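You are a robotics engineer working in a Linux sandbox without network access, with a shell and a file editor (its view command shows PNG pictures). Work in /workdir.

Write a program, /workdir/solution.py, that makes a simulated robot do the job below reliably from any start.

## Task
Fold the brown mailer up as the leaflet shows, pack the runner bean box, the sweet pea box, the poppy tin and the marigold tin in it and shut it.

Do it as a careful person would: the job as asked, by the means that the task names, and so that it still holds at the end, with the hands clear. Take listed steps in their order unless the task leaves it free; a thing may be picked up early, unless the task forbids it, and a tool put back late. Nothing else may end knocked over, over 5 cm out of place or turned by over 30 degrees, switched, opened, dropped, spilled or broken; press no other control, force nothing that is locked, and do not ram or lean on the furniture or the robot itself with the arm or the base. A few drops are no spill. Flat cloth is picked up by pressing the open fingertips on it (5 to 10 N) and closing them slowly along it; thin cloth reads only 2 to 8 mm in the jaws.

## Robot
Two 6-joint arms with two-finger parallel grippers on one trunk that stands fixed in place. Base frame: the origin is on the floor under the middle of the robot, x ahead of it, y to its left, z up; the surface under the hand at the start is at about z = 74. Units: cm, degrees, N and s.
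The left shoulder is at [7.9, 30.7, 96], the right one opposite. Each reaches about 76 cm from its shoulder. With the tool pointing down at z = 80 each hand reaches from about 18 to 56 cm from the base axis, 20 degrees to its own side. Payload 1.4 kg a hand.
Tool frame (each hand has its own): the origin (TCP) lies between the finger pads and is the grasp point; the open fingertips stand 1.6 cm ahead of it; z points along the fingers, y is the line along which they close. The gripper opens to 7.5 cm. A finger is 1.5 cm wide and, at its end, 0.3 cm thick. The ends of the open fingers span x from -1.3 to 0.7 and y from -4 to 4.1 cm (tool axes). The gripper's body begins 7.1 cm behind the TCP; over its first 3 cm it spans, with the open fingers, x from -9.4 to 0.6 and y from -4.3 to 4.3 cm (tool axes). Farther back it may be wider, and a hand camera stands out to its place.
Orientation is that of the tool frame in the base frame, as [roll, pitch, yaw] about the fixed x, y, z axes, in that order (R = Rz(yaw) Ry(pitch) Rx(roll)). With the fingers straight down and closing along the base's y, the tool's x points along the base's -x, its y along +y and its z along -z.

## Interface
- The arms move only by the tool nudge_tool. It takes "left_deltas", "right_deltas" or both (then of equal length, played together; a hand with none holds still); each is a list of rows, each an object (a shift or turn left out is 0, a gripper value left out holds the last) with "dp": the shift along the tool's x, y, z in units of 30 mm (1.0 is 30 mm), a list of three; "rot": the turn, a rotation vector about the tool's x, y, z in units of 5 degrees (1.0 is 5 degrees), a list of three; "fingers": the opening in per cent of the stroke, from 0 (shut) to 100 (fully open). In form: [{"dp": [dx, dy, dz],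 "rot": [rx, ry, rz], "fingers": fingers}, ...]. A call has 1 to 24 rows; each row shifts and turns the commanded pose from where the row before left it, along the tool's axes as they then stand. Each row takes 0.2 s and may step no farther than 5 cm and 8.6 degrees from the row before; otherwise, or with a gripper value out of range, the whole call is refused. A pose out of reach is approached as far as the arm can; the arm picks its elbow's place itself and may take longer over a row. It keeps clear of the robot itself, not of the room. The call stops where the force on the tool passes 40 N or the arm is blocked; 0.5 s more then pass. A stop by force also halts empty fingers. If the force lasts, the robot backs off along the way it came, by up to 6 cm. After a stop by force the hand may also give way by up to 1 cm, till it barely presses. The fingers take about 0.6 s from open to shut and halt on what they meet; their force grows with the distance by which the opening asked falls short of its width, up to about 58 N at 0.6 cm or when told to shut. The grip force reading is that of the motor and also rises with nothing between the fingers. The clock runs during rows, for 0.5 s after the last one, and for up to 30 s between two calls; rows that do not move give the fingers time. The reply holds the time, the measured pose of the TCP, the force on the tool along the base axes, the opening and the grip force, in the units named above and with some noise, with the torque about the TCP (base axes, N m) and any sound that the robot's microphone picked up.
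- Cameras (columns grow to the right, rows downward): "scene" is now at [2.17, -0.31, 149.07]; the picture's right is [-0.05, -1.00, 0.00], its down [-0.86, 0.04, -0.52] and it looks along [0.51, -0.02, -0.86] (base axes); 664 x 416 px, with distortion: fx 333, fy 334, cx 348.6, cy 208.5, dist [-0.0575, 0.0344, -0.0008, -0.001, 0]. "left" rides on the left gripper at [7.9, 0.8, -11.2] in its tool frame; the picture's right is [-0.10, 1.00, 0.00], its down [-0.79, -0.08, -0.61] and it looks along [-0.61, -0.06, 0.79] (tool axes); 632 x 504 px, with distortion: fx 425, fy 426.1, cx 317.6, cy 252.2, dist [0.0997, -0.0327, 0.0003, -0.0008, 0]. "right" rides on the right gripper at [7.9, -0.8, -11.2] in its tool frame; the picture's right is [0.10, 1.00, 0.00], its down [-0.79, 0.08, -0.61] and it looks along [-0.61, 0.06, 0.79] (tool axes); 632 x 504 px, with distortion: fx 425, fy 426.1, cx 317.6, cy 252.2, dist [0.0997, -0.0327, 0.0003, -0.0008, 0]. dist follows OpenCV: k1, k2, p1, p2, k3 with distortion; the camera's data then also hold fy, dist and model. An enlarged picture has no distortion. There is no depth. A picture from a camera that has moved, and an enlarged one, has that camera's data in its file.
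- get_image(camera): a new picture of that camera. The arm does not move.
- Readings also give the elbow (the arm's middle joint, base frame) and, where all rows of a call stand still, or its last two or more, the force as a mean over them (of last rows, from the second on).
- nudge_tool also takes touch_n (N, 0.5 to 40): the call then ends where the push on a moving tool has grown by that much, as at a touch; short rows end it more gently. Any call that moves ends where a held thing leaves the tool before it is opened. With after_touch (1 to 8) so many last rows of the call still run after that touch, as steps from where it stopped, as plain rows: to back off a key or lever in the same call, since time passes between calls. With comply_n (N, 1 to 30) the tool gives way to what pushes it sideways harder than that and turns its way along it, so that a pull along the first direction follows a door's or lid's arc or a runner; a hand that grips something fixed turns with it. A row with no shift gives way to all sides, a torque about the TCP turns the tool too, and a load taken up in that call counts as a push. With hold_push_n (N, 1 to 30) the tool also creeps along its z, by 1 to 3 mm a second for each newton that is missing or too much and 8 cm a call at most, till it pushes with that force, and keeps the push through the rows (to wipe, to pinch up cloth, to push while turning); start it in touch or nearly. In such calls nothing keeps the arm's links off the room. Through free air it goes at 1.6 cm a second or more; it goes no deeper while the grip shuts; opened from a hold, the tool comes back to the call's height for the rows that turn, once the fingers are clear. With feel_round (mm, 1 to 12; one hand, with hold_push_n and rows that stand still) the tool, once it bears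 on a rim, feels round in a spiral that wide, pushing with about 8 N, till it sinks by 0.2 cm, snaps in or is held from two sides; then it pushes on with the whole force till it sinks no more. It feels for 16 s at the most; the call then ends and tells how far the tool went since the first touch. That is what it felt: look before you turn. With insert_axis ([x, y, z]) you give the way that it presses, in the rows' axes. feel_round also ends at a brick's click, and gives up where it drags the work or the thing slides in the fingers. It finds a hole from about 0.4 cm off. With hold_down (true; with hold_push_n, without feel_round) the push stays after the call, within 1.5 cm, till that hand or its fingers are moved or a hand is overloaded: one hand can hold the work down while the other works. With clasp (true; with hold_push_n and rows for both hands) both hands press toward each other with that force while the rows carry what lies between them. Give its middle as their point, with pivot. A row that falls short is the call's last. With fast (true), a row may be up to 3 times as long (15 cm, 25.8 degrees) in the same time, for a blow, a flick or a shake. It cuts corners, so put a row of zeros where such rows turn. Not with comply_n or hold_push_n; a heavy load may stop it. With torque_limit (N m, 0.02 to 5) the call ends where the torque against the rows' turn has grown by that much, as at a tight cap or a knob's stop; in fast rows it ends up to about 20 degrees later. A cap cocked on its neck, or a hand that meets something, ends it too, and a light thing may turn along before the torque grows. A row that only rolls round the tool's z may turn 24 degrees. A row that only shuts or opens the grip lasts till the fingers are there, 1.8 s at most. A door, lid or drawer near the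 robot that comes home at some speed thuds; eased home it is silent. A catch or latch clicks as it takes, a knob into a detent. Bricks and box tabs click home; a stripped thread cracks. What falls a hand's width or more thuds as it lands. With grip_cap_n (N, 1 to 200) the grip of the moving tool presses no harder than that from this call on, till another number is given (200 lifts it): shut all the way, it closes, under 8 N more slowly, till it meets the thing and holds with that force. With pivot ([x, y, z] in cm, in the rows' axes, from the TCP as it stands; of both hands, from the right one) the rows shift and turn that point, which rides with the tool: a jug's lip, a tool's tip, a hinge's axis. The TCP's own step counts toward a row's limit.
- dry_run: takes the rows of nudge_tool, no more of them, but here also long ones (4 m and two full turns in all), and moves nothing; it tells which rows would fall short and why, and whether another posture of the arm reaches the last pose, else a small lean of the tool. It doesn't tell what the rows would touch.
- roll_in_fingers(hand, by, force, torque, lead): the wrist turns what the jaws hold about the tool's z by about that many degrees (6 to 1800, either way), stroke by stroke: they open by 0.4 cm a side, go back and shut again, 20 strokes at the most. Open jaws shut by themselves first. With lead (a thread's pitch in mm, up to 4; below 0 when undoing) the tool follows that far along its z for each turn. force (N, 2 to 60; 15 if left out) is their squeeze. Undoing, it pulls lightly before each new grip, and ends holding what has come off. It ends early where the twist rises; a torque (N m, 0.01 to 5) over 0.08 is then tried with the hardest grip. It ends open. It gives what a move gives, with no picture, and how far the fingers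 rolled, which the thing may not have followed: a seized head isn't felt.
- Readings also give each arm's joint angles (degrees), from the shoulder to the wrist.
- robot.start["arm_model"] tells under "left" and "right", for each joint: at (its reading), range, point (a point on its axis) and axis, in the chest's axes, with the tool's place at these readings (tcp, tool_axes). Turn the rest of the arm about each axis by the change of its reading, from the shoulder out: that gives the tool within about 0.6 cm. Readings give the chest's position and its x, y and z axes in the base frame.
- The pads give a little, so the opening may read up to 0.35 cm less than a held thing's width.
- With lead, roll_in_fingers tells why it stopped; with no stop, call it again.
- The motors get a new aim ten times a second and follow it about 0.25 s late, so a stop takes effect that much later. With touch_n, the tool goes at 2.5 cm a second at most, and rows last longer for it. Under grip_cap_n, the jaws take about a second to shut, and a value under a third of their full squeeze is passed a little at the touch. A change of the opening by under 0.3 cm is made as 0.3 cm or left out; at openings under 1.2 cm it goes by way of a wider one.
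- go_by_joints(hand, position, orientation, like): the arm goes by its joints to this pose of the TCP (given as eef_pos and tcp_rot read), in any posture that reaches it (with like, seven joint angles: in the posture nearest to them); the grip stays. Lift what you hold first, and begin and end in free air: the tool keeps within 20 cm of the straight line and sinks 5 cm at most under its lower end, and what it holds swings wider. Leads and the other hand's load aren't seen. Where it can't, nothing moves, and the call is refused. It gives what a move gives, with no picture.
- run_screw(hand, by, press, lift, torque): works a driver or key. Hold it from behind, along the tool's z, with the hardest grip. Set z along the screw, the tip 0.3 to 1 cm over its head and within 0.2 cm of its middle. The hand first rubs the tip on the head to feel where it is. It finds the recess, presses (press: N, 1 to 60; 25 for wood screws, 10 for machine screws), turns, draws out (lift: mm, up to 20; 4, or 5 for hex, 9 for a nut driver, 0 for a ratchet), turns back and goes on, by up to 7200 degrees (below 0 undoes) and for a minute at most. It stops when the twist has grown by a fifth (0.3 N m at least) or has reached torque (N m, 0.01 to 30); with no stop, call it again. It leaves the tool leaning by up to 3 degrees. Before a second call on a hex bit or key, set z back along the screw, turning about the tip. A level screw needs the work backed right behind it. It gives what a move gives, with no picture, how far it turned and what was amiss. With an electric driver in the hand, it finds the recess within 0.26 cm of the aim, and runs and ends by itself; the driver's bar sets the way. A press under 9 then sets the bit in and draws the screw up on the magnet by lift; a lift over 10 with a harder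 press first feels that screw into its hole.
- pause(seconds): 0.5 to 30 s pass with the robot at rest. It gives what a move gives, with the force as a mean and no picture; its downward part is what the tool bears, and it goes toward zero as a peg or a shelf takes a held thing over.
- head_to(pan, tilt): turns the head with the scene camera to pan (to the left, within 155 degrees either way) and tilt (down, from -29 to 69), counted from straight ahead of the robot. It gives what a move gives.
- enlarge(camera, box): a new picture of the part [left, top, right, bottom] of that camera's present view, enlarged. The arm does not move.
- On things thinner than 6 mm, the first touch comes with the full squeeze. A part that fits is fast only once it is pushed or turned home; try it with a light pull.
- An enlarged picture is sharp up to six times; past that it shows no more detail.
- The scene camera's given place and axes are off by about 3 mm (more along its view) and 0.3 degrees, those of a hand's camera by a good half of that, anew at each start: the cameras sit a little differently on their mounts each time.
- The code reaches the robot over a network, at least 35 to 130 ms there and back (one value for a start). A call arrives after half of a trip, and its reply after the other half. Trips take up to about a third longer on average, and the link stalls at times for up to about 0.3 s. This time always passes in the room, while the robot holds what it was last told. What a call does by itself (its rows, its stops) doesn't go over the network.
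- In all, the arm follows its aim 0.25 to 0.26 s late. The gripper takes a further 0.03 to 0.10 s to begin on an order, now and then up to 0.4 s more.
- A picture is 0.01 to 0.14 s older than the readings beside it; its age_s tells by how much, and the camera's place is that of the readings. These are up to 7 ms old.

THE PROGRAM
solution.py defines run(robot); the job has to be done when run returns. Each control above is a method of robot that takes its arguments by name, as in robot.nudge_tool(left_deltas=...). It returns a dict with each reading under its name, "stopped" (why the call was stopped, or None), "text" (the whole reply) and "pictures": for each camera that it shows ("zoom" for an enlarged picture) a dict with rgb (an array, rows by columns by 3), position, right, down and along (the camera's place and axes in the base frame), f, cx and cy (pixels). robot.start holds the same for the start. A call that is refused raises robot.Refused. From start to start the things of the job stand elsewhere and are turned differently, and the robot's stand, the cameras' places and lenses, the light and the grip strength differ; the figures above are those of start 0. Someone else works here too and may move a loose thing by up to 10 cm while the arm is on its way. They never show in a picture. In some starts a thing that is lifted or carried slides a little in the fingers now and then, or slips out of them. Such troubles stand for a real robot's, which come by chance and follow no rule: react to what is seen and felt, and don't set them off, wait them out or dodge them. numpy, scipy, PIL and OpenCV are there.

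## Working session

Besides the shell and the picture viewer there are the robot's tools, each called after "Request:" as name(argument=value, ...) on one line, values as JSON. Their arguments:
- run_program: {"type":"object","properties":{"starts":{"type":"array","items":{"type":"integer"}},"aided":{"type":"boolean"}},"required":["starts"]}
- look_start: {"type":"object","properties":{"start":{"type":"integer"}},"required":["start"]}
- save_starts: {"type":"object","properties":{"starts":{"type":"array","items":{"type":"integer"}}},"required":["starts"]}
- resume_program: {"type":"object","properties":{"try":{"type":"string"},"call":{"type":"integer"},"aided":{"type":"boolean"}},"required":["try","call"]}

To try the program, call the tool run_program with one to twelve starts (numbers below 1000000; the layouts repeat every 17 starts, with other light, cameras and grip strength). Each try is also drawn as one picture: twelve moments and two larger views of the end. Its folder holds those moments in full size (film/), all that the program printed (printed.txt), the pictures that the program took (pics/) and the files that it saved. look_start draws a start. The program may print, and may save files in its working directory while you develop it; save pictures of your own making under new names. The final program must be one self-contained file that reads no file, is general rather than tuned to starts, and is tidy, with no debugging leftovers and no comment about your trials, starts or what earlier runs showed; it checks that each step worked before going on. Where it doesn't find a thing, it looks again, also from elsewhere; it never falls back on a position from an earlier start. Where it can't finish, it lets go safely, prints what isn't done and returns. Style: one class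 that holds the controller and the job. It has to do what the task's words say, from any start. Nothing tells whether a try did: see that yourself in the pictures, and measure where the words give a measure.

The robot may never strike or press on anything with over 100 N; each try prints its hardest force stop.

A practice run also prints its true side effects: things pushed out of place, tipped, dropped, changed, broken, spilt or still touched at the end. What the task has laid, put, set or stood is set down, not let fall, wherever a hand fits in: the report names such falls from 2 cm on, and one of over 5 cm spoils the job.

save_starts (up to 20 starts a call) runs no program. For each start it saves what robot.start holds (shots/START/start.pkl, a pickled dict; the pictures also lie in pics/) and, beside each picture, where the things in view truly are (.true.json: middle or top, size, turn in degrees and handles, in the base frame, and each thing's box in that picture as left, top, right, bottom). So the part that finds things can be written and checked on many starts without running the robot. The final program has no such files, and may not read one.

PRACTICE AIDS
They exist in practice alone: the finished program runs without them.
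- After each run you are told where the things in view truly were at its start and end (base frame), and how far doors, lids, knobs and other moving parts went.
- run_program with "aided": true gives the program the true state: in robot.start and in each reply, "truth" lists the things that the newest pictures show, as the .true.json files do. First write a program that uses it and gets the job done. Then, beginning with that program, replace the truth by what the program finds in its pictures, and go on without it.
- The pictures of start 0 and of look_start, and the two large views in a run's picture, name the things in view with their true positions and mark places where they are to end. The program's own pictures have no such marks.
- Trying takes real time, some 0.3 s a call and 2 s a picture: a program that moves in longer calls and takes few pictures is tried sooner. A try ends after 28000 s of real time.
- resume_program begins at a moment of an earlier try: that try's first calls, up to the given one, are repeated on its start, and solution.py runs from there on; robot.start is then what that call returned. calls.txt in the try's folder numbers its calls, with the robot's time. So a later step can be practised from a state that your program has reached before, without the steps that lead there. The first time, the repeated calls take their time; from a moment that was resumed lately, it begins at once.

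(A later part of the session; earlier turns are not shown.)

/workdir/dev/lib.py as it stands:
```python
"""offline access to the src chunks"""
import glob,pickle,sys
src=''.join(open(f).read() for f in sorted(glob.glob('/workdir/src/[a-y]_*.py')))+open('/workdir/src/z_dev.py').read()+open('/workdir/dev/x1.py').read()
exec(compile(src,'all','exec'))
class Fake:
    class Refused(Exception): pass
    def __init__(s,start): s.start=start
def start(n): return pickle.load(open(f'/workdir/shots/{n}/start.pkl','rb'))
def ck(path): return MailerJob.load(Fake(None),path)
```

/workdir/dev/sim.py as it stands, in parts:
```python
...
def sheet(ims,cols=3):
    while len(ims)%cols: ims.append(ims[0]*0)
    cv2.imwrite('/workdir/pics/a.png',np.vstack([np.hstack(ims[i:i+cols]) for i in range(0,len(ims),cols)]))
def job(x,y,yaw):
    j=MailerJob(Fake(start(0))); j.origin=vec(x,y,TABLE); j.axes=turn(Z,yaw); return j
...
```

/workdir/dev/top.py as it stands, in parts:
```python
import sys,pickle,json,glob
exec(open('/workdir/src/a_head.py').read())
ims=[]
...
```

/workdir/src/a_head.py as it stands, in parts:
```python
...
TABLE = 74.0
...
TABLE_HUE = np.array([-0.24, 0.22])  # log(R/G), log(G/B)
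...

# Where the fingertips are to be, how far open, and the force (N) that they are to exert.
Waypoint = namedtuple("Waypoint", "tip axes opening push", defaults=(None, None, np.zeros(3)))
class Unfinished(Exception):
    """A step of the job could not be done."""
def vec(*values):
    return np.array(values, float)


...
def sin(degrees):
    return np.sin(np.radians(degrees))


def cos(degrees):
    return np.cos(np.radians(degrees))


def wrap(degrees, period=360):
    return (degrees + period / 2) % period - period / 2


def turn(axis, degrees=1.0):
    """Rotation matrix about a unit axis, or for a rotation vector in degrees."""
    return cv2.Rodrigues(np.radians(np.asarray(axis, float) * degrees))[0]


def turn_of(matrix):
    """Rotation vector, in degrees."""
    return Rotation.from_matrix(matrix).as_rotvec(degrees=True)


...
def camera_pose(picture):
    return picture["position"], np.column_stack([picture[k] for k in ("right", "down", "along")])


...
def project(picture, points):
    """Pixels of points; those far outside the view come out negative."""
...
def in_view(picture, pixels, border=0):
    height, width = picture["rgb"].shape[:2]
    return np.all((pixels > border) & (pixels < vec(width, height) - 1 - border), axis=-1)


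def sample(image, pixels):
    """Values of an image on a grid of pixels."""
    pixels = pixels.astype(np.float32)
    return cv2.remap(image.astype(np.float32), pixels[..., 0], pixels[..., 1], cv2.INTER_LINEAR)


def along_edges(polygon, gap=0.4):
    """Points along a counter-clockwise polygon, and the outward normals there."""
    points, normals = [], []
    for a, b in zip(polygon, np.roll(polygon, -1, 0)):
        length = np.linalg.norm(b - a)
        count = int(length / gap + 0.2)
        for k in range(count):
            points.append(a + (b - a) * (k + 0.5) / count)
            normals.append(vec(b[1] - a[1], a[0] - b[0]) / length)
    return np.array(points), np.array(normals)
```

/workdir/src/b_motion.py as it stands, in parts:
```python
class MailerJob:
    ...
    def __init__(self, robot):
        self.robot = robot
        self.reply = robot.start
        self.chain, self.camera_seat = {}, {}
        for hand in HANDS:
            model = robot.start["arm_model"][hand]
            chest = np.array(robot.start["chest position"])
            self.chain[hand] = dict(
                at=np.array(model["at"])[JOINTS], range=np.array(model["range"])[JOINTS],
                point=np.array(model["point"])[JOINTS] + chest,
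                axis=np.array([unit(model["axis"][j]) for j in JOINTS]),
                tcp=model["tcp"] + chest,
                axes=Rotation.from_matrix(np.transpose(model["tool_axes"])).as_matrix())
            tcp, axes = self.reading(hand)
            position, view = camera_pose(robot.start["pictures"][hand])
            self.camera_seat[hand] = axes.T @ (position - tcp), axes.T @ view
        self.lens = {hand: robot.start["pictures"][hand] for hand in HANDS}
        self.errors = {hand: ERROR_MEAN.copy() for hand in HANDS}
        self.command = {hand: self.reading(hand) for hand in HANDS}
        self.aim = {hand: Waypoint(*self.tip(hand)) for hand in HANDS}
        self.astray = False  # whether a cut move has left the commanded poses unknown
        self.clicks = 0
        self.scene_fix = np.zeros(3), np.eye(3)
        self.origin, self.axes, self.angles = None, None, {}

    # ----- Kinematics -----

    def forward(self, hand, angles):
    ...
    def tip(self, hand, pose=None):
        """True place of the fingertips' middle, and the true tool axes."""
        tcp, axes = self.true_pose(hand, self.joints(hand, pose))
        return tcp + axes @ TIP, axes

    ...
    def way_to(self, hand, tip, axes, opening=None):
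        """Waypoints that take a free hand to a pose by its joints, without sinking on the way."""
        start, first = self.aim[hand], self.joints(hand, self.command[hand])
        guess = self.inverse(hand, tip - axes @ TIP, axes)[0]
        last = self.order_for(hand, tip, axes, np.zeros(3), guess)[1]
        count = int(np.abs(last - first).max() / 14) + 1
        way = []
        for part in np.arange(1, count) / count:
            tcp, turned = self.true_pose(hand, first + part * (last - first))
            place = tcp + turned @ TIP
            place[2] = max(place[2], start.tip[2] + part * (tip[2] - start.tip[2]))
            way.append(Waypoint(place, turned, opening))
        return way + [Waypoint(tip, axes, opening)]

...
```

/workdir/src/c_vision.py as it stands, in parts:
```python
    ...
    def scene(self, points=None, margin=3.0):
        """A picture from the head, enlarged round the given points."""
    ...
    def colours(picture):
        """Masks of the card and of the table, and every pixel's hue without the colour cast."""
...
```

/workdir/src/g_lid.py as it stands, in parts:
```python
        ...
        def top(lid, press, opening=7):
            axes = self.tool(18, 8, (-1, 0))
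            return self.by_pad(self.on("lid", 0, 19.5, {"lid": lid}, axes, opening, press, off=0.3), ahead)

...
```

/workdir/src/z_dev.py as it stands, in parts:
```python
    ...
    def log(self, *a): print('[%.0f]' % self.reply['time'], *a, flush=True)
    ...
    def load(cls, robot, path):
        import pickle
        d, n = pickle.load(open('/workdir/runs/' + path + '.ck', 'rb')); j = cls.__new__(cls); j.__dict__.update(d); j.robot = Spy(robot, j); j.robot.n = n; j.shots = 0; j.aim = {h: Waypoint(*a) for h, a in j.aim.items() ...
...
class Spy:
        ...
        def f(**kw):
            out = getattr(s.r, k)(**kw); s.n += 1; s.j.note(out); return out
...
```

View /workdir/pics/a.png

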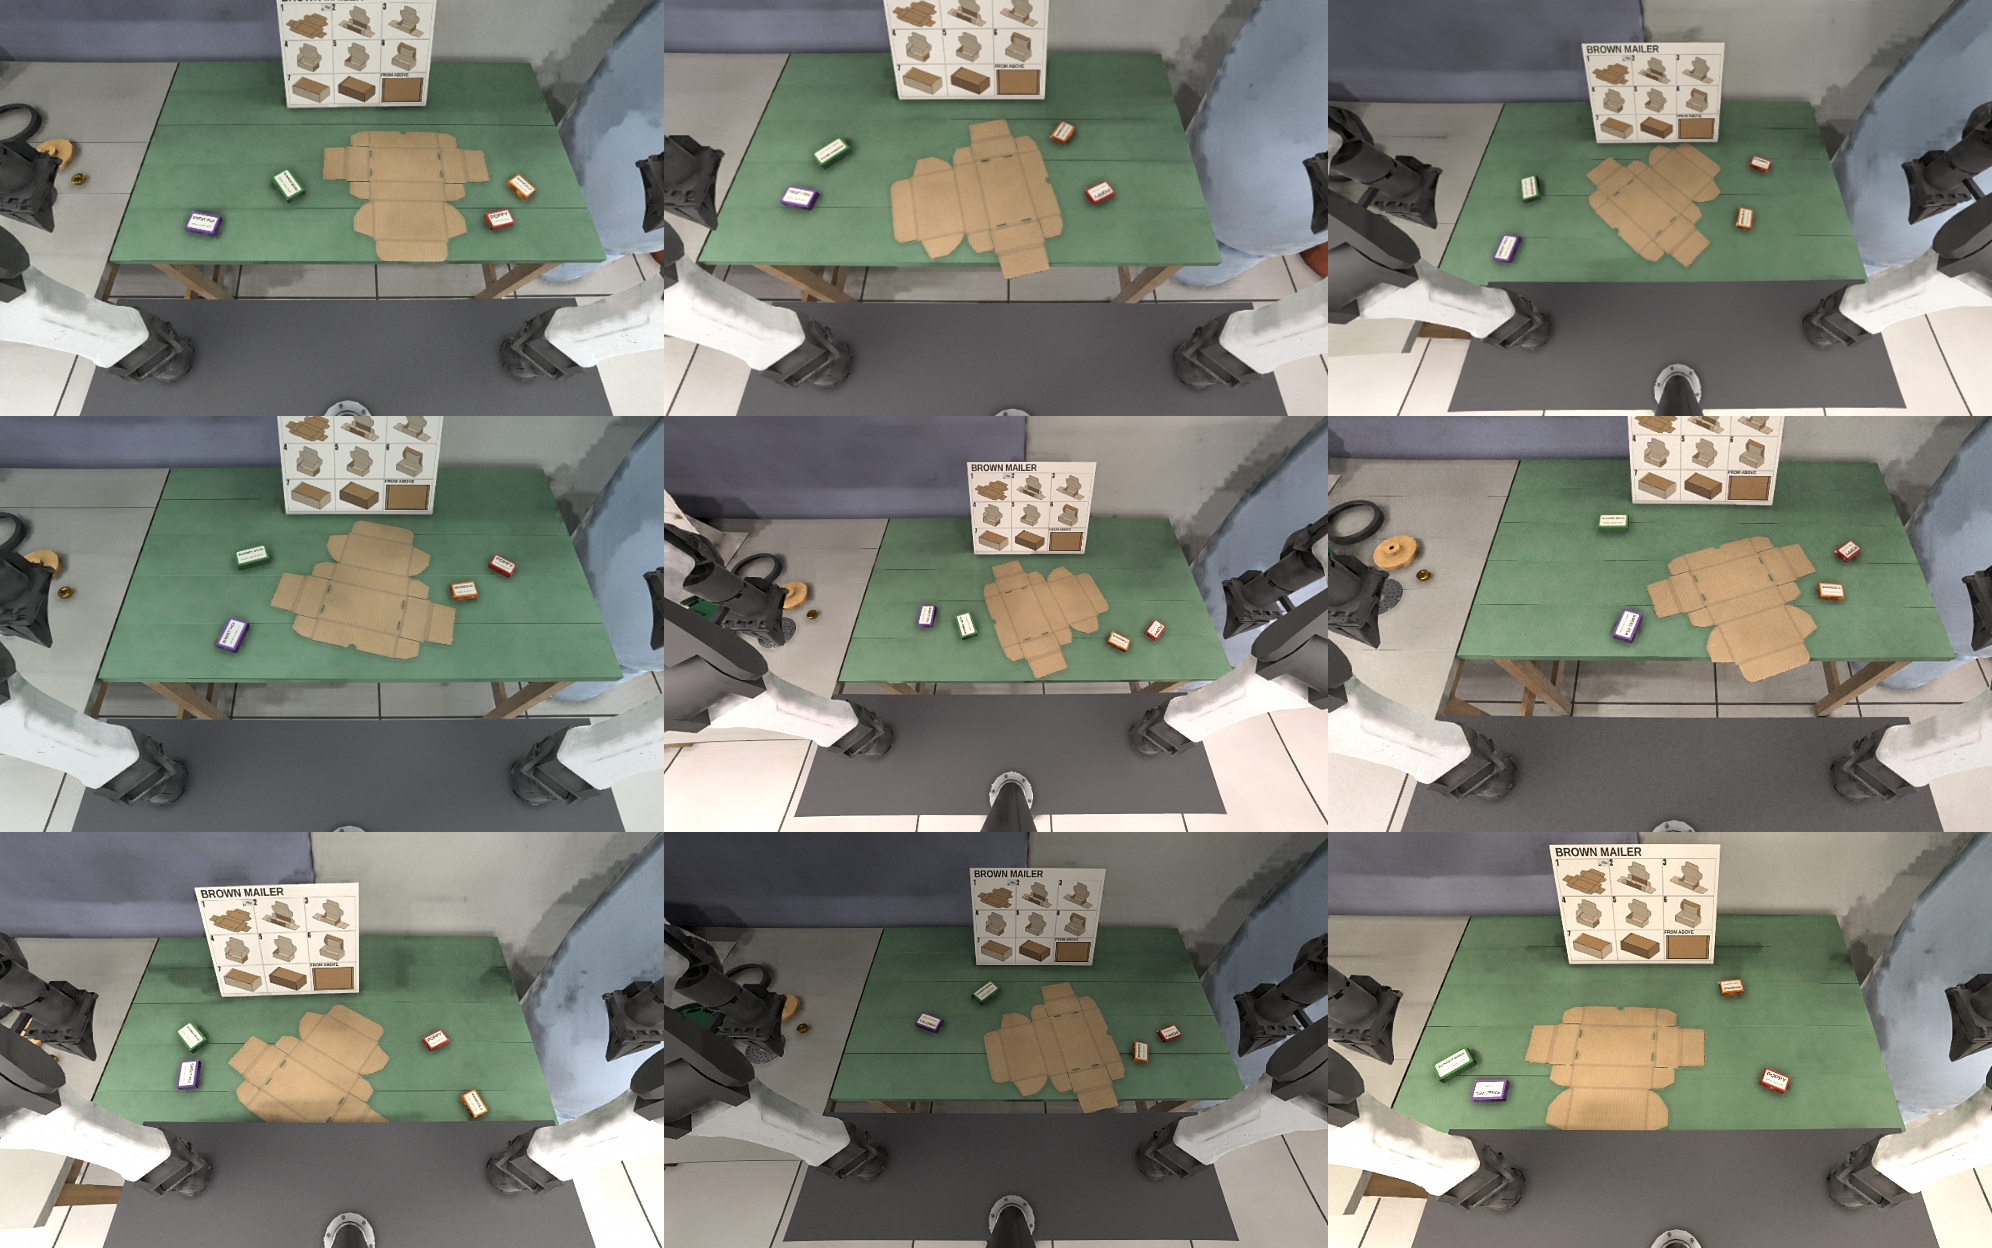

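```bash
cd /workdir; cat > /tmp/a.py <<'E'
exec(open('/workdir/dev/sim.py').read())
ims=[]
for s in (0,6,11,15):
    D,T,T2,o,ax=pickle.load(open(f'runs/056_start{s}/items.pkl','rb'))
    row=[cv2.resize(p['rgb'][:,:,::-1],(240,200),interpolation=cv2.INTER_AREA) for n,p in D[1:]]
    while len(row)<8: row.append(row[0]*0)
    ims+=row
    print([p['rgb'].shape for n,p in D[:3]])
sheet(ims,8)
E
python3 /tmp/a.py; python3 -c "
import pickle
s=pickle.load(open('/workdir/shots/0/start.pkl','rb')); print(s.keys())"; cat shots/0/pics/*scene*.true.json | head -c 2500
```

```text
[(416, 664, 3), (415, 664, 3), (504, 632, 3)]
[(416, 664, 3), (415, 664, 3), (504, 632, 3)]
[(416, 664, 3), (415, 664, 3), (504, 632, 3)]
[(416, 664, 3), (415, 664, 3), (504, 632, 3)]
dict_keys(['stopped', 'text', 'time', 'left_eef_pos', 'left_tcp_rot', 'left_ft_force', 'left_moment', 'left_finger_gap', 'left_gripper_force', 'left_joint angles', 'left_elbow', 'right_eef_pos', 'right_tcp_rot', 'right_ft_force', 'right_moment', 'right_finger_gap', 'right_gripper_force', 'right_joint angles', 'right_elbow', 'chest position', 'chest axes', 'head pan, tilt', 'pictures', 'arm_model'])
{"time_s": 0.0, "things": [{"name": "brown mailer", "centre": [55.4, -15.8, 74.1], "size": [20.1, 11.3, 0.3], "yaw": 89.0, "tilt": 0, "foot_top_z": [74.0, 74.3], "box": [357, 165, 425, 201]}, {"name": "runner bean box", "centre": [48.2, 15.4, 75.0], "size": [8.5, 5.2, 2.0], "yaw": -145.0, "tilt": 0, "foot_top_z": [74.0, 76.0], "box": [261, 190, 296, 226]}, {"name": "brown mailer inside", "top": [55.0, -15.8, 74.3], "size": [15.7, 8.6], "yaw": 89.0}, {"name": "sweet pea box", "centre": [37.2, 35.2, 74.9], "size": [7.5, 4.8, 1.8], "yaw": -101.0, "tilt": 0, "foot_top_z": [74.0, 75.8], "box": [174, 237, 214, 262]}, {"name": "poppy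 tin", "centre": [38.3, -37.8, 74.8], "size": [6.2, 4.2, 1.7], "yaw": -77.0, "tilt": 0, "foot_top_z": [74.0, 75.7], "box": [475, 224, 490, 244]}, {"name": "marigold tin", "centre": [47.8, -45.8, 74.8], "size": [6.2, 4.2, 1.7], "yaw": -144.0, "tilt": 0, "foot_top_z": [74.0, 75.7], "box": [498, 187, 524, 213]}, {"name": "brown mailer tuck flap", "centre": [30.4, -15.3, 74.1], "handles": [[28.7, -15.2, 74.1]], "moves": "turns", "axis": [0.02, 1.0, 0.0], "pivot": [33.0, -15.3, 74.1], "now": -0.0, "shut_open": [90.0, 0.0], "box": [368, 257, 441, 280]}, {"name": "brown mailer left lid wing", "centre": [38.1, -26.5, 74.1], "handles": [[36.9, -28.5, 74.1]], "moves": "turns", "axis": [-1.0, 0.02, 0.0], "pivot": [38.4, -24.4, 74.1], "now": 0.0, "shut_open": [90.0, 0.0], "box": [434, 219, 459, 255]}, {"name": "brown mailer lid", "centre": [38.5, -15.5, 74.1], "moves": "turns", "axis": [0.02, 1.0, 0.0], "pivot": [44.0, -15.6, 74.1], "now": -0.0, "shut_open": [90.0, 0.0], "box": [364, 218, 442, 260]}, {"name": "brown mailer back wall", "centre": [46.8, -15.6, 74.1], "moves": "turns", "axis": [0.02, 1.0, 0.0], "pivot": [49.8, -15.7, 74.1], "now": -0.0, "shut_open": [90.0, 0.0], "box": [360, 198, 437, 220]}, {"name": "brown mailer left back ear", "centre": [46.7, -27.9, 74.1], "handles": [[47.1, -29.8, 74.1]], "moves": "turns", "axis": [-1.0, 0.02, 0.0], "pivot": [46.6, -25.4, 74.1], "now": 0.0, "shut_open": [90.0, 0.0], "box": [436, 199, 455, 217]}, {"name": "brown mailer right lid wing", "centre": [38.6, -4.4, 74.1], "handles": [[37.5, -2.4, 74.1]], "moves": "turns", "axis": [1.0, -0.02, 0.0], "pivot": [38.8, -6.5, 74.1], "now": 0.0, "shut_open": [90.0, 0.0], "box": [346, 220, 367, 257]}, {"name": "brown mailer right back ear", "centre": [47.3, -3.4, 74.1], "handles": [[47.7, -1.5, 74.1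]], "moves": "turns", "axis": [1.0, -0.02, 0.0], "pivot": [47.
```

View /workdir/pics/a.png

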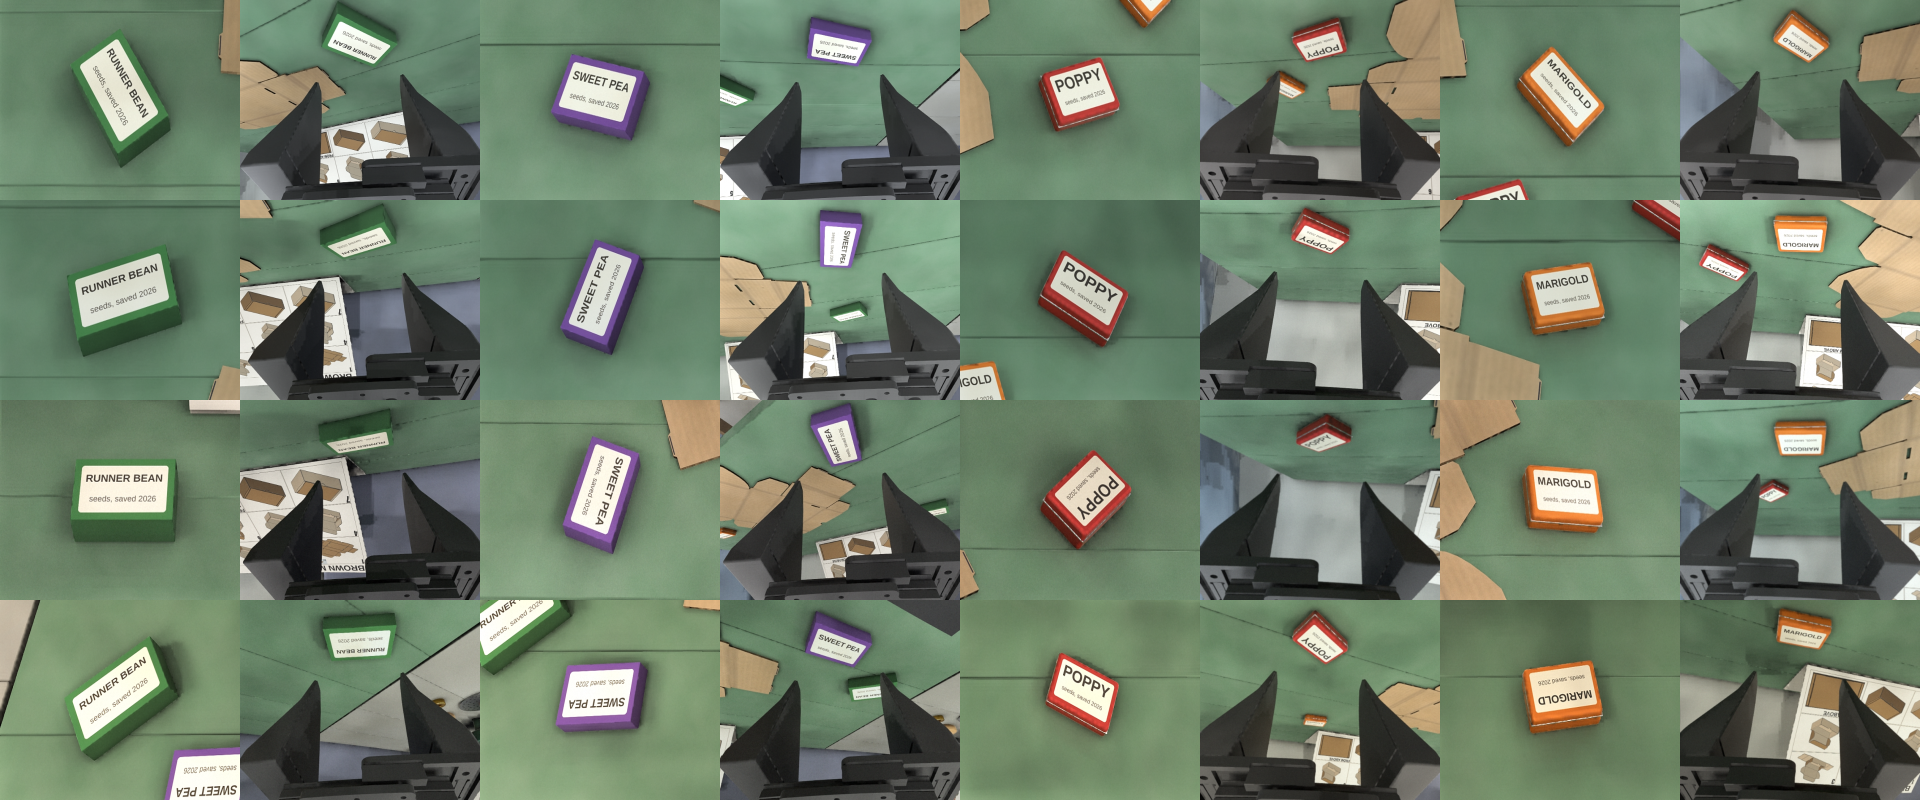

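```bash
cd /workdir; cat > /tmp/a.py <<'E'
exec(open('/workdir/dev/sim.py').read())
j=job(0,0,0)
from collections import defaultdict
R=defaultdict(list); ims=[]
for s in (0,1,4,6,7,11,13,14,15):
    D,T,T2,o,ax=pickle.load(open(f'runs/056_start{s}/items.pkl','rb'))
    for i,(n,p) in enumerate(D[1:]):
      for kind,p in ([('zoom',p),('over',D[0][1])] if i%2==0 else [('hand',p)]):
        t=T[n]; L,W,H=t['size']; A=turn(Z,t['yaw']); c=vec(*t['centre'][:2],TABLE+H)
        g=np.arange(-6,6.01,.05); P=c+np.dstack([*np.meshgrid(g,g),np.zeros((len(g),)*2)])@A.T
        px=project(p,P); card,table,hue=j.colours(p)
        h=sample(hue,px); im=sample(p['rgb'],px)
        lv=np.log(im.mean(2)+4)-np.log(np.median(p['rgb'][table].mean(1))+4)
        U,V=np.meshgrid(g,g)
        inner=(abs(U)<L*.35)&(abs(V)<W*.3)
        m=(lv>np.percentile(lv[inner],70)-.3)&(np.linalg.norm(h-np.median(h[inner],0),axis=2)<.2)
        m=cv2.morphologyEx(m.astype(np.uint8),cv2.MORPH_CLOSE,np.ones((15,15)))
        cs=cv2.findContours(m,cv2.RETR_EXTERNAL,cv2.CHAIN_APPROX_NONE)[0]; cc=max(cs,key=cv2.contourArea)
        (x,y),(a,b),ang=cv2.minAreaRect(cc)
        ring=(abs(U-(x*.05-6))<L/2-.1)&(abs(V-(y*.05-6))<W/2-.1)&(cv2.dilate(m,np.ones((7,7)))==0)
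        R[n,kind].append([x*.05-6,y*.05-6,max(a,b)*.05,min(a,b)*.05,wrap(ang,90),*np.median(h[inner],0),np.median(lv[inner]),*np.median(h[ring],0),np.median(lv[ring])])
        if s in(0,7): ims.append(im[:,:,::-1].astype(np.uint8))
for k,v in R.items():
    print(k); print('   ',np.min(v,0),'\n   ',np.max(v,0))
sheet(ims,6)
E
python3 /tmp/a.py
```

```text
('runner bean box', 'zoom')
    [-0.02 -0.15  7.25  3.9  -0.64 -0.05  0.03  0.64 -0.56  0.51 -0.24] 
    [ 0.48  0.23  7.3   3.96  0.    0.03  0.1   0.75 -0.52  0.52 -0.15]
('runner bean box', 'over')
    [-0.15 -0.08  7.3   3.95 -1.19 -0.04 -0.    0.61 -0.32  0.3  -0.26] 
    [ 0.38  0.43  7.38  4.06  0.64  0.03  0.11  0.74 -0.24  0.34 -0.03]
('runner bean box', 'hand')
    [-0.05 -0.02  7.15  3.85 -0.78 -0.03  0.03  0.56 -0.55  0.42 -0.27] 
    [ 0.5   0.35  7.36  4.    0.61  0.02  0.11  0.76 -0.44  0.52 -0.07]
('sweet pea box', 'zoom')
    [-0.25 -0.5   6.4   3.6  -0.54 -0.05 -0.01  0.61  0.36 -0.65 -0.05] 
    [ 0.23  0.45  6.45  3.64  0.    0.01  0.08  0.71  0.39 -0.6   0.04]
('sweet pea box', 'over')
    [-0.27 -0.5   6.45  3.56  0.   -0.04 -0.02  0.66  0.09 -0.32 -0.05] 
    [ 0.2   0.29  6.6   3.7   1.17  0.04  0.09  0.77  0.17 -0.17  0.17]
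('sweet pea box', 'hand')
    [-0.25 -0.4   6.3   3.55  0.   -0.03  0.02  0.54  0.34 -0.64 -0.05] 
    [ 0.25  0.4   6.45  3.65  0.    0.01  0.09  0.72  0.36 -0.58  0.07]
('poppy tin', 'zoom')
    [-0.55 -0.38  5.25  3.1  -0.6  -0.04  0.03  0.65  1.    0.09 -0.18] 
    [ 0.5   0.6   6.1   3.9   0.    0.03  0.09  0.77  1.11  0.11 -0.08]
('poppy tin', 'over')
    [-0.15 -0.5   5.25  3.1  -0.83 -0.03  0.04  0.51  0.25  0.1  -0.17] 
    [0.48 0.45 5.4  3.3  1.79 0.05 0.1  0.76 0.39 0.15 0.04]
('poppy tin', 'hand')
    [-0.12 -0.27  5.25  3.15 -0.65 -0.02  0.02  0.45  0.33  0.09 -0.17] 
    [ 0.4   0.18  5.34  3.9   0.    0.02  0.1   0.77  1.07  0.15 -0.03]
('marigold tin', 'zoom')
    [-0.36 -0.52  5.25  3.15  0.   -0.02  0.02  0.62  0.49  0.73 -0.01] 
    [0.25 0.62 6.11 4.05 0.96 0.03 0.1  0.7  0.61 0.86 0.16]
('marigold tin', 'over')
    [-0.45 -0.33  5.3   3.2  -1.12  0.    0.08  0.5   0.2   0.3  -0.09] 
    [0.4  0.55 6.15 3.36 0.86 0.05 0.12 0.75 0.29 0.4  0.2 ]
('marigold tin', 'hand')
    [-0.51 -0.15  5.25  3.1   0.   -0.03  0.02  0.59  0.46  0.52  0.06] 
    [0.23 0.45 5.35 3.2  0.62 0.03 0.11 0.77 0.59 0.84 0.21]
```

```bash
cd /workdir; grep -h moved runs/056_*/printed.txt; cat > /tmp/a.py <<'E'
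exec(open('/workdir/dev/sim.py').read())
import json
j=job(0,0,0); ims=[]
for s in range(17):
    st_=start(s); p=st_['pictures']['scene']
    T={t['name']:t for t in json.load(open(glob.glob(f'shots/{s}/pics/*scene*.true.json')[0]))['things']}
    xs,ys=np.arange(110,5,-.5),np.arange(80,-80,-.5)
    P=np.dstack([*np.meshgrid(xs,ys,indexing='ij'),np.full((len(xs),len(ys)),TABLE)])
    px=project(p,P); card,table,hue=j.colours(p)
    m=(sample(table,px)>.5).astype(np.uint8); m=cv2.morphologyEx(m,cv2.MORPH_OPEN,np.ones((5,5)))
    I,J=np.nonzero(m); (cx,cy),(a,b),ang=cv2.minAreaRect(np.c_[xs[I],ys[J]].astype(np.float32))
    if a>b: a,b=b,a
    out=''
    for k in T:
        if k.endswith(('box','tin')):
            c=vec(*T[k]['centre'][:2]); d=c-(6,30*np.sign(c[1])); out+=' (%2.0f,%3.0f r%2.0f m%3.0f)'%(*c,np.hypot(*d),wrap(T[k]['yaw']-np.degrees(np.arctan2(d[1],d[0])),180))
    print('%2d x %.0f..%.0f y %.0f..%.0f ang %.1f'%(s,cx-a/2,cx+a/2,cy-b/2,cy+b/2,wrap(ang,90)),out)
E
python3 /tmp/a.py
```

```text
 0 x 27..97 y -62..57 ang 0.0  (48, 15 r45 m 54) (37, 35 r32 m 70) (38,-38 r33 m-63) (48,-46 r45 m 57)
 1 x 28..97 y -47..68 ang 0.0  (58, 48 r54 m-66) (44, 52 r44 m 48) (46,-21 r41 m-75) (64,-13 r61 m-47)
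 2 x 20..88 y -67..52 ang 0.0  (51, 32 r45 m 62) (47, 10 r46 m-45) (40,-43 r37 m-40) (48,-28 r42 m-77)
 3 x 20..79 y -56..62 ang 0.0  (44, 32 r39 m 53) (24, 35 r19 m 39) (36,-25 r31 m 63) (29,-37 r24 m 63)
 4 x 20..88 y -52..67 ang 0.0  (48, 46 r45 m -1) (28, 48 r29 m-47) (57,-28 r51 m 62) (37,-20 r33 m-30)
 5 x 24..94 y -52..66 ang 0.0  (50, 45 r47 m-24) (34, 42 r31 m  7) (52,-28 r46 m 89) (51,-16 r47 m 28)
 6 x 28..97 y -62..56 ang 0.0  (61, 25 r55 m-67) (38, 27 r33 m-12) (58,-40 r54 m 66) (51,-29 r45 m-84)
 7 x 23..92 y -66..52 ang 0.0  (41, 14 r38 m 44) (44, 28 r39 m  1) (39,-46 r37 m-17) (35,-34 r29 m 66)
 8 x 23..93 y -63..56 ang 0.0  (51, 18 r46 m-27) (31, 38 r26 m 87) (44,-44 r40 m-42) (61,-44 r56 m-17)
 9 x 19..88 y -61..58 ang -0.3  (33, 36 r28 m 29) (49, 18 r44 m 66) (40,-33 r34 m 15) (40,-22 r35 m-82)
10 x 23..87 y -52..66 ang 0.0  (41, 35 r36 m-80) (55, 42 r51 m 58) (34,-26 r28 m 84) (55,-25 r49 m-22)
11 x 33..103 y -67..52 ang -0.3  (41, 11 r39 m 11) (64,-48 r61 m-35) (51,-40 r46 m-81)
12 x 27..82 y -51..67 ang -1.5  (60, 26 r54 m-68) (40, 34 r34 m 58) (44,-26 r38 m 14) (58,-24 r52 m-26)
13 x 19..82 y -52..66 ang 0.0  (43, 44 r39 m 23) (31, 42 r28 m-20) (41,-24 r36 m-71) (23,-31 r17 m 26)
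14 x 23..93 y -68..52 ang 0.0  (59,  9 r57 m-24) (47, 26 r42 m 73) (44,-50 r42 m-42) (37,-39 r32 m  2)
15 x 19..88 y -52..67 ang -0.3  (35, 54 r38 m 87) (28, 44 r26 m 60) (30,-24 r25 m 50) (58,-15 r54 m 82)
16 x 22..93 y -52..68 ang 0.0  (64, 35 r58 m 41) (45, 37 r40 m 51) (54,-20 r49 m-55) (32,-18 r29 m-23)
```

```bash
cd /workdir; cat > /tmp/a.py <<'E'
exec(open('/workdir/dev/sim.py').read())
j=job(0,0,0); ims=[]
H={'runner bean box':(-.54,.51),'sweet pea box':(.37,-.62),'poppy tin':(1.05,.1),'marigold tin':(.55,.8)}
for s in (0,7,14,15):
    D,T,T2,o,ax=pickle.load(open(f'runs/056_start{s}/items.pkl','rb'))
    for i,(n,p) in enumerate(D[1:]):
        card,table,hue=j.colours(p)
        d=np.linalg.norm(hue-H[n],axis=2)/np.linalg.norm(H[n]-TABLE_HUE)
        im=cv2.applyColorMap(np.clip(255-d*255,0,255).astype(np.uint8),cv2.COLORMAP_JET)
        c=project(p,vec(*T[n]['centre'])); r=170
        im=cv2.warpAffine(im,np.array([[.7,0,120-.7*c[0]],[0,.7,100-.7*c[1]]]),(240,200))
        ims.append(im)
sheet(ims,8)
E
python3 /tmp/a.py
```

```text
(no output)
```

View /workdir/pics/a.png

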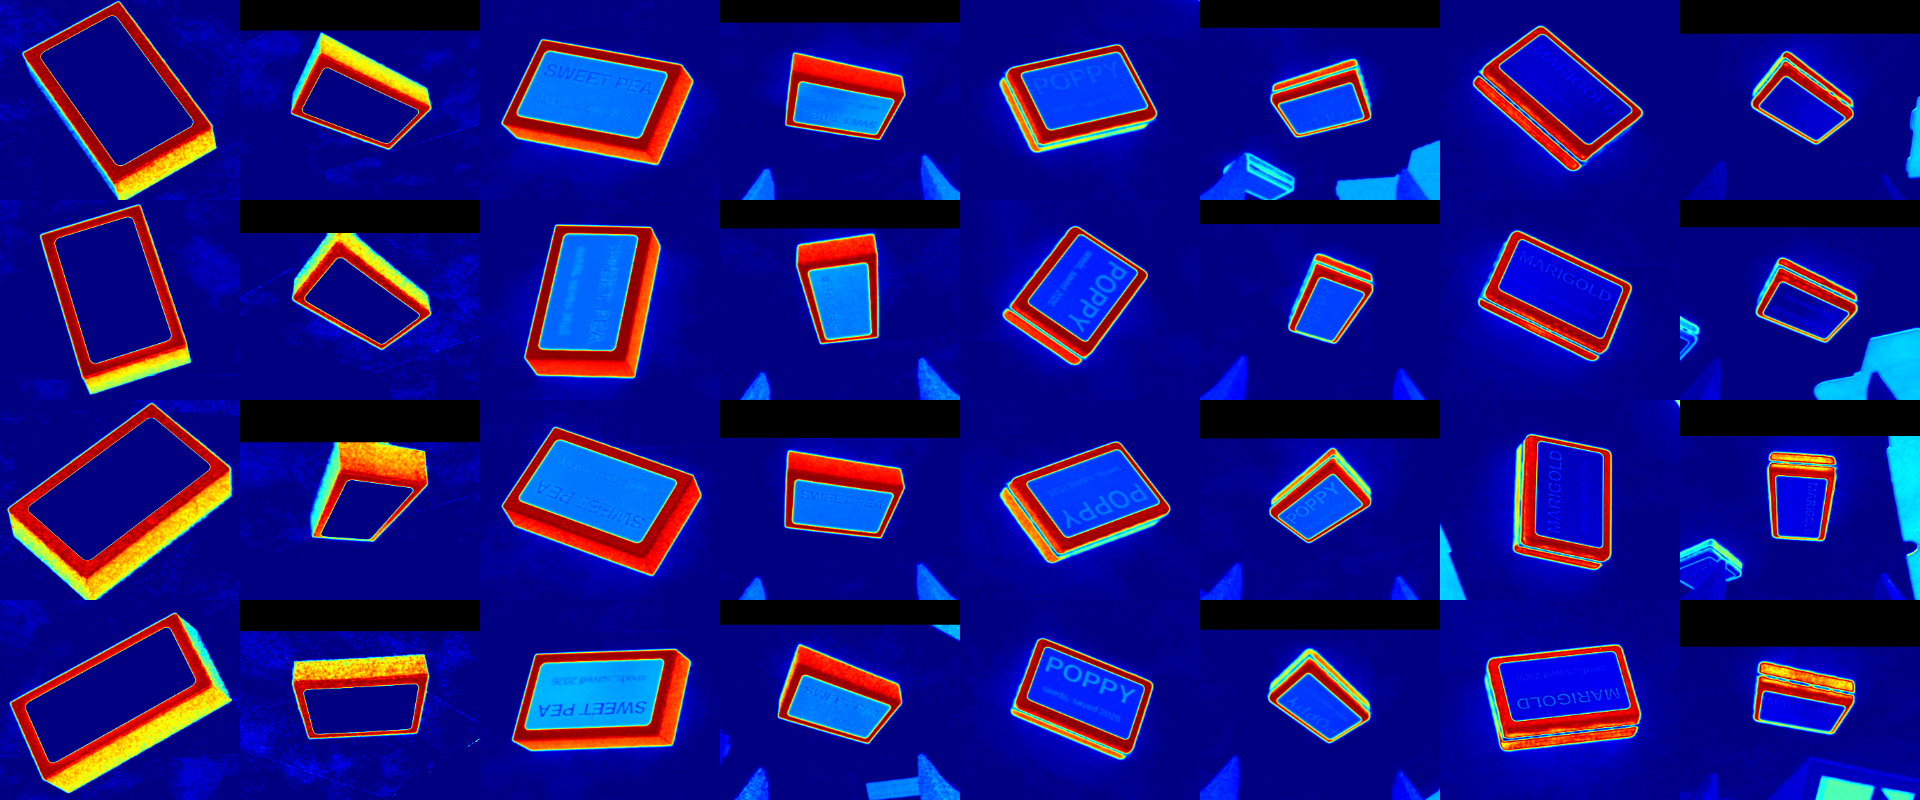

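```bash
cd /workdir; python3 - <<'E'
s=open('src/a_head.py').read()
s=s.replace('''# Where the fingertips are to be,''','''# Each seed pack's size and hue, and the side of the mailer that it goes to.
Kind = namedtuple("Kind", "size hue side")
PACKS = {"runner bean box": Kind((8.5, 5.2, 2.0), (-0.54, 0.51), -1),
         "sweet pea box": Kind((7.5, 4.8, 1.8), (0.37, -0.62), 1),
         "poppy tin": Kind((6.2, 4.2, 1.7), (1.05, 0.1), -1),
         "marigold tin": Kind((6.2, 4.2, 1.7), (0.55, 0.8), 1)}
# A pack as it lies: the middle of its underside, its axes, and its size along them.
Pack = namedtuple("Pack", "foot axes size")
# A hand's hold on a pack: the fingertips' place and axes in the pack's axes, and its width there.
Grasp = namedtuple("Grasp", "hand tip axes width")

# Where the fingertips are to be,''')
s=s.replace('''def along_edges(''','''def depth_in(polygon, points):
    """How far points lie inside a convex counter-clockwise polygon; negative outside."""
    edges = np.roll(polygon, -1, 0) - polygon
    inward = edges[:, ::-1] * (-1, 1) / np.linalg.norm(edges, axis=1)[:, None]
    return np.min(np.asarray(points)[..., :2] @ inward.T - np.sum(polygon * inward, axis=1), axis=-1)


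def hand_hull(opening):
    """Outermost points of the fingers, the gripper's body and the camera, from the fingertips."""
    fingers = [(x, side * (opening / 2 + thick), z) for side in (-1, 1)
               for z, thick, back in ((0, 0.3, -0.6), (-2.6, 0.9, -2.8), (-5.6, 2.3, -5.8))
               for x in (back, 0.85)]
    return np.array(fingers + [*product((-9.2, -4, 0.9), (-4.3, 0, 4.3), (-8.7,)),
                               *product((10.6,), (-2, 2), (-12.3, -15.5))])


def along_edges(''')
open('src/a_head.py','w').write(s)
s=open('src/b_motion.py').read()
s=s.replace('''        self.origin, self.axes, self.angles = None, None, {}
''','''        self.origin, self.axes, self.angles = None, None, {}
        self.overview, self.top, self.leaflet = None, None, None
        self.packs = {}  # those that lie on the table
''')
s=s.replace("place[2] = max(place[2], start.tip[2] + part * (tip[2] - start.tip[2]))","place[2] = start.tip[2] + part * (tip[2] - start.tip[2])")
s=s.replace("by its joints, without sinking on the way.","by its joints, at a steady climb.")
open('src/b_motion.py','w').write(s)
E
cat > src/d_packs.py <<'E'

    # ----- Seeing the table and the packs -----

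    def survey(self):
        """Find the table's top, and the part of it that the leaflet takes."""
        picture = self.scene()
        _, table, hue = self.colours(picture)
        level = picture["rgb"].mean(2)
        white = (np.linalg.norm(hue - (0, 0.06), axis=2) < 0.13) & (level > 1.25 * np.median(level[table]))
        grid = np.dstack(np.meshgrid(np.arange(10, 110, 0.5), np.arange(-80, 80, 0.5), [TABLE])).reshape(320, 200, 3)

        def largest(mask):
            _, labels, stats, _ = cv2.connectedComponentsWithStats(mask.astype(np.uint8))
            if stats[1:, cv2.CC_STAT_AREA].max(initial=0) < 400:
                raise Unfinished("the table and the leaflet were not made out")
            points = grid[labels == 1 + stats[1:, cv2.CC_STAT_AREA].argmax()][:, :2]
            return cv2.convexHull(points.astype(np.float32))[:, 0].astype(float)

        pixels = project(picture, grid)
        card_or_table = sample(table | self.colours(picture)[0] & False, pixels) > 0.5
        self.top = largest(cv2.morphologyEx(card_or_table.astype(np.uint8), cv2.MORPH_CLOSE, np.ones((3, 3))))
        self.leaflet = largest((sample(white, pixels) > 0.5) & (depth_in(self.top, grid) > 3))

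    def fit_pack(self, picture, name, level=TABLE):
        """The pack of this name, if the picture shows it lying at that level."""
        kind = PACKS[name]
        apart = np.linalg.norm(self.colours(picture)[2] - kind.hue, axis=2)
        mask = (apart < 0.5 * np.linalg.norm(kind.hue - TABLE_HUE)).astype(np.uint8)
        mask = cv2.morphologyEx(cv2.medianBlur(mask, 3), cv2.MORPH_CLOSE, np.ones((7, 7)))
        ways = np.array([(cos(a), sin(a)) for a in range(0, 360, 10)])
        box = np.array([*product((-0.5, 0.5), (-0.5, 0.5), (0, 1))])
        length, width, height = kind.size
        contours = cv2.findContours(mask, cv2.RETR_EXTERNAL, cv2.CHAIN_APPROX_SIMPLE)[0]
        found = []
        for contour in sorted(contours, key=lambda c: -cv2.contourArea(cv2.convexHull(c)))[:3]:
            contour = contour[:, 0].astype(float)
            ray = camera_pose(picture)[1] @ np.r_[(contour.mean(0) - (picture["cx"], picture["cy"])) / picture["f"], 1]
            distance = (level + 1 - picture["position"][2]) / min(ray[2], -0.01)
            middle = picture["position"] + distance * ray
            farthest = contour[np.argmax(contour @ ways.T, axis=0)]
            whole = in_view(picture, farthest, 1)
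            if whole.mean() < 0.6 or depth_in(self.top, middle) < -1:
                continue

            def misses(x, size):
                corners = project(picture, np.r_[x[:2], level] + (box * size) @ turn(Z, x[2]).T)
                miss = np.max(corners @ ways.T, axis=0) - np.sum(farthest * ways, axis=1)
                return miss[whole] * distance / picture["f"]

            for size, yaw in product((kind.size, (length, height, width), (width, height, length)), (0, 60, 120)):
                fit = least_squares(misses, np.r_[middle[:2], yaw], x_scale=(1, 1, 15), args=(size,),
                                    loss="soft_l1", f_scale=0.15, max_nfev=15)
                found.append((np.abs(fit.fun).mean() + 0.05 * (size != kind.size),
                              Pack(np.r_[fit.x[:2], level], turn(Z, fit.x[2]), vec(*size))))
        miss, pack = min(found, key=lambda f: f[0], default=(1, None))
        self.miss = miss
        return pack if miss < 0.3 else None
E
cat > /tmp/a.py <<'E'
exec(open('/workdir/dev/sim.py').read())
import time
j=job(0,0,0)
for s in (0,1,4,6,7,11,13,14,15):
    D,T,T2,o,ax=pickle.load(open(f'runs/056_start{s}/items.pkl','rb'))
    j.scene=lambda: D[0][1]; j.survey(); out=''; t0=time.time()
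    print(s,j.top.min(0),j.top.max(0),j.leaflet.min(0),j.leaflet.max(0),depth_in(j.top,vec(50,0)).round(1))
    for i,(n,p) in enumerate(D[1:]):
      for kind,p in ([('z',p),('o',D[0][1])] if i%2==0 else [('h',p)]):
        k=j.fit_pack(p,n); t=T[n]
        out+=' %s%s'%(n[0]+kind, '(%.1f %.1f %.0f %.2f%s)'%(*(k.foot[:2]-t['centre'][:2]),wrap(turn_of(k.axes)[2]-t['yaw'],180),j.miss,'' if k.size[2]<3 else ' UP') if k else '-%.2f'%j.miss)
    print(out,round(time.time()-t0,1))
E
python3 /tmp/a.py
```

```text
0 [ 27.5 -62. ] [98. 57.] [ 77. -27.] [94.5 21.5] 22.5
 rz(0.0 0.0 -0 0.09) ro-1.10 rh(0.2 -0.0 -1 0.09) sz(-0.1 0.0 -0 0.08) so-0.30 sh(0.2 0.1 -1 0.06) pz(0.1 0.2 2 0.21) po-0.64 ph(0.4 0.1 0 0.18) mz(0.2 0.2 1 0.21) mo-1.03 mh(0.5 0.1 0 0.16) 0.9
1 [ 27.  -47.5] [97.5 71.5] [ 78. -10.] [94.  37.5] 22.8
 rz(-0.1 -0.1 1 0.09) ro-1.15 rh(-0.2 -0.2 2 0.13) sz(-0.0 -0.0 0 0.08) so-0.52 sh(0.0 -0.1 -0 0.10) pz(-0.1 -0.1 2 0.18) po-0.62 ph(0.2 0.1 0 0.18) mz(-0.1 -0.1 1 0.18) mo-0.80 mh(0.3 0.1 3 0.18) 0.9
4 [ 18.  -52.5] [88.  66.5] [ 67.5 -16.5] [84.5 32. ] 31.5
 rz(-0.3 -0.3 0 0.11) ro-1.07 rh-1.00 sz(-0.3 -0.4 1 0.09) so-0.56 sh(-0.3 -0.4 1 0.08) pz(0.3 -0.2 -0 0.19) po-1.20 ph(0.5 -0.0 1 0.17) mz(0.2 -0.2 -0 0.18) mo-1.57 mh(0.4 -0.1 0 0.15) 0.8
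6 [ 27.5 -62.5] [98.  56.5] [ 78.  -27.5] [94.5 20.5] 22.5
 rz(-0.0 -0.2 -0 0.09) ro-1.24 rh(0.2 -0.2 0 0.08) sz(0.0 -0.3 0 0.08) so-0.31 sh(0.1 -0.3 0 0.09) pz(0.1 -0.2 -1 0.20) po-1.00 ph(0.2 -0.1 -1 0.17) mz(-0.0 -0.1 2 0.18) mo-0.68 mh(0.1 -0.0 -0 0.17) 0.9
7 [ 23. -67.] [93. 52.] [ 73.  -31.5] [89.5 16.5] 27.0
 rz(0.2 0.3 -0 0.10) ro-2.08 rh(-0.1 0.3 -2 0.16) sz(0.0 0.3 0 0.07) so-0.65 sh(-0.0 0.2 -0 0.12) pz(0.3 0.2 1 0.19) po-1.60 ph(0.7 0.3 2 0.17) mz(0.3 0.3 1 0.18) mo-0.93 mh(0.6 0.4 1 0.16) 0.8
11 [ 32.5 -67.5] [103.   51.5] [ 83. -33.] [99.5 14. ] 17.5
 rz(0.3 -0.2 -1 0.09) ro-1.36 rh(0.4 -0.2 -1 0.07) sz(0.2 -0.1 -1 0.07) so-0.36 sh(0.3 -0.1 -1 0.08) pz(-0.1 -0.2 2 0.20) po-0.92 ph(0.4 -0.2 4 0.19) mz(-0.1 -0.1 1 0.19) mo-0.74 mh(0.2 0.0 -0 0.17) 1.0
13 [ 18.5 -53. ] [83.  66.5] [57.5 -3.5] [79.5 48. ] 31.3
 rz(-0.2 -0.3 0 0.14) ro-1.97 rh(-0.0 -0.3 -1 0.10) sz(-0.2 -0.5 0 0.08) so-0.54 sh(0.1 -0.4 0 0.08) pz(0.3 -0.4 2 0.18) po-0.65 ph(0.5 -0.2 1 0.16) mz(0.3 -0.5 -1 0.18) mo-0.73 mh-1.00 0.8
14 [ 22.5 -67.5] [93.  51.5] [ 73.  -33.5] [89.5 15. ] 27.5
 rz(-0.1 -0.0 1 0.08) ro-0.86 rh(0.2 -0.1 2 0.07) sz(-0.0 -0.1 0 0.07) so-0.71 sh(0.1 -0.0 0 0.10) pz(-0.1 -0.1 1 0.21) po-0.84 ph(0.2 -0.2 0 0.17) mz(-0.0 -0.1 1 0.18) mo-0.65 mh(0.3 -0.1 1 0.15) 1.1
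15 [ 18.5 -52.5] [88.  66.5] [ 67.5 -12.5] [84.5 36. ] 31.2
 rz(-0.1 -0.1 0 0.11) ro-0.77 rh(0.1 0.1 -0 0.07) sz(0.1 -0.2 -0 0.08) so(0.2 0.1 -2 0.26) sh(0.2 -0.0 -0 0.06) pz(0.1 -0.1 1 0.18) po-0.86 ph(0.3 0.2 -1 0.19) mz(0.1 -0.1 1 0.18) mo-0.92 mh(0.4 0.2 -0 0.15) 0.8
```

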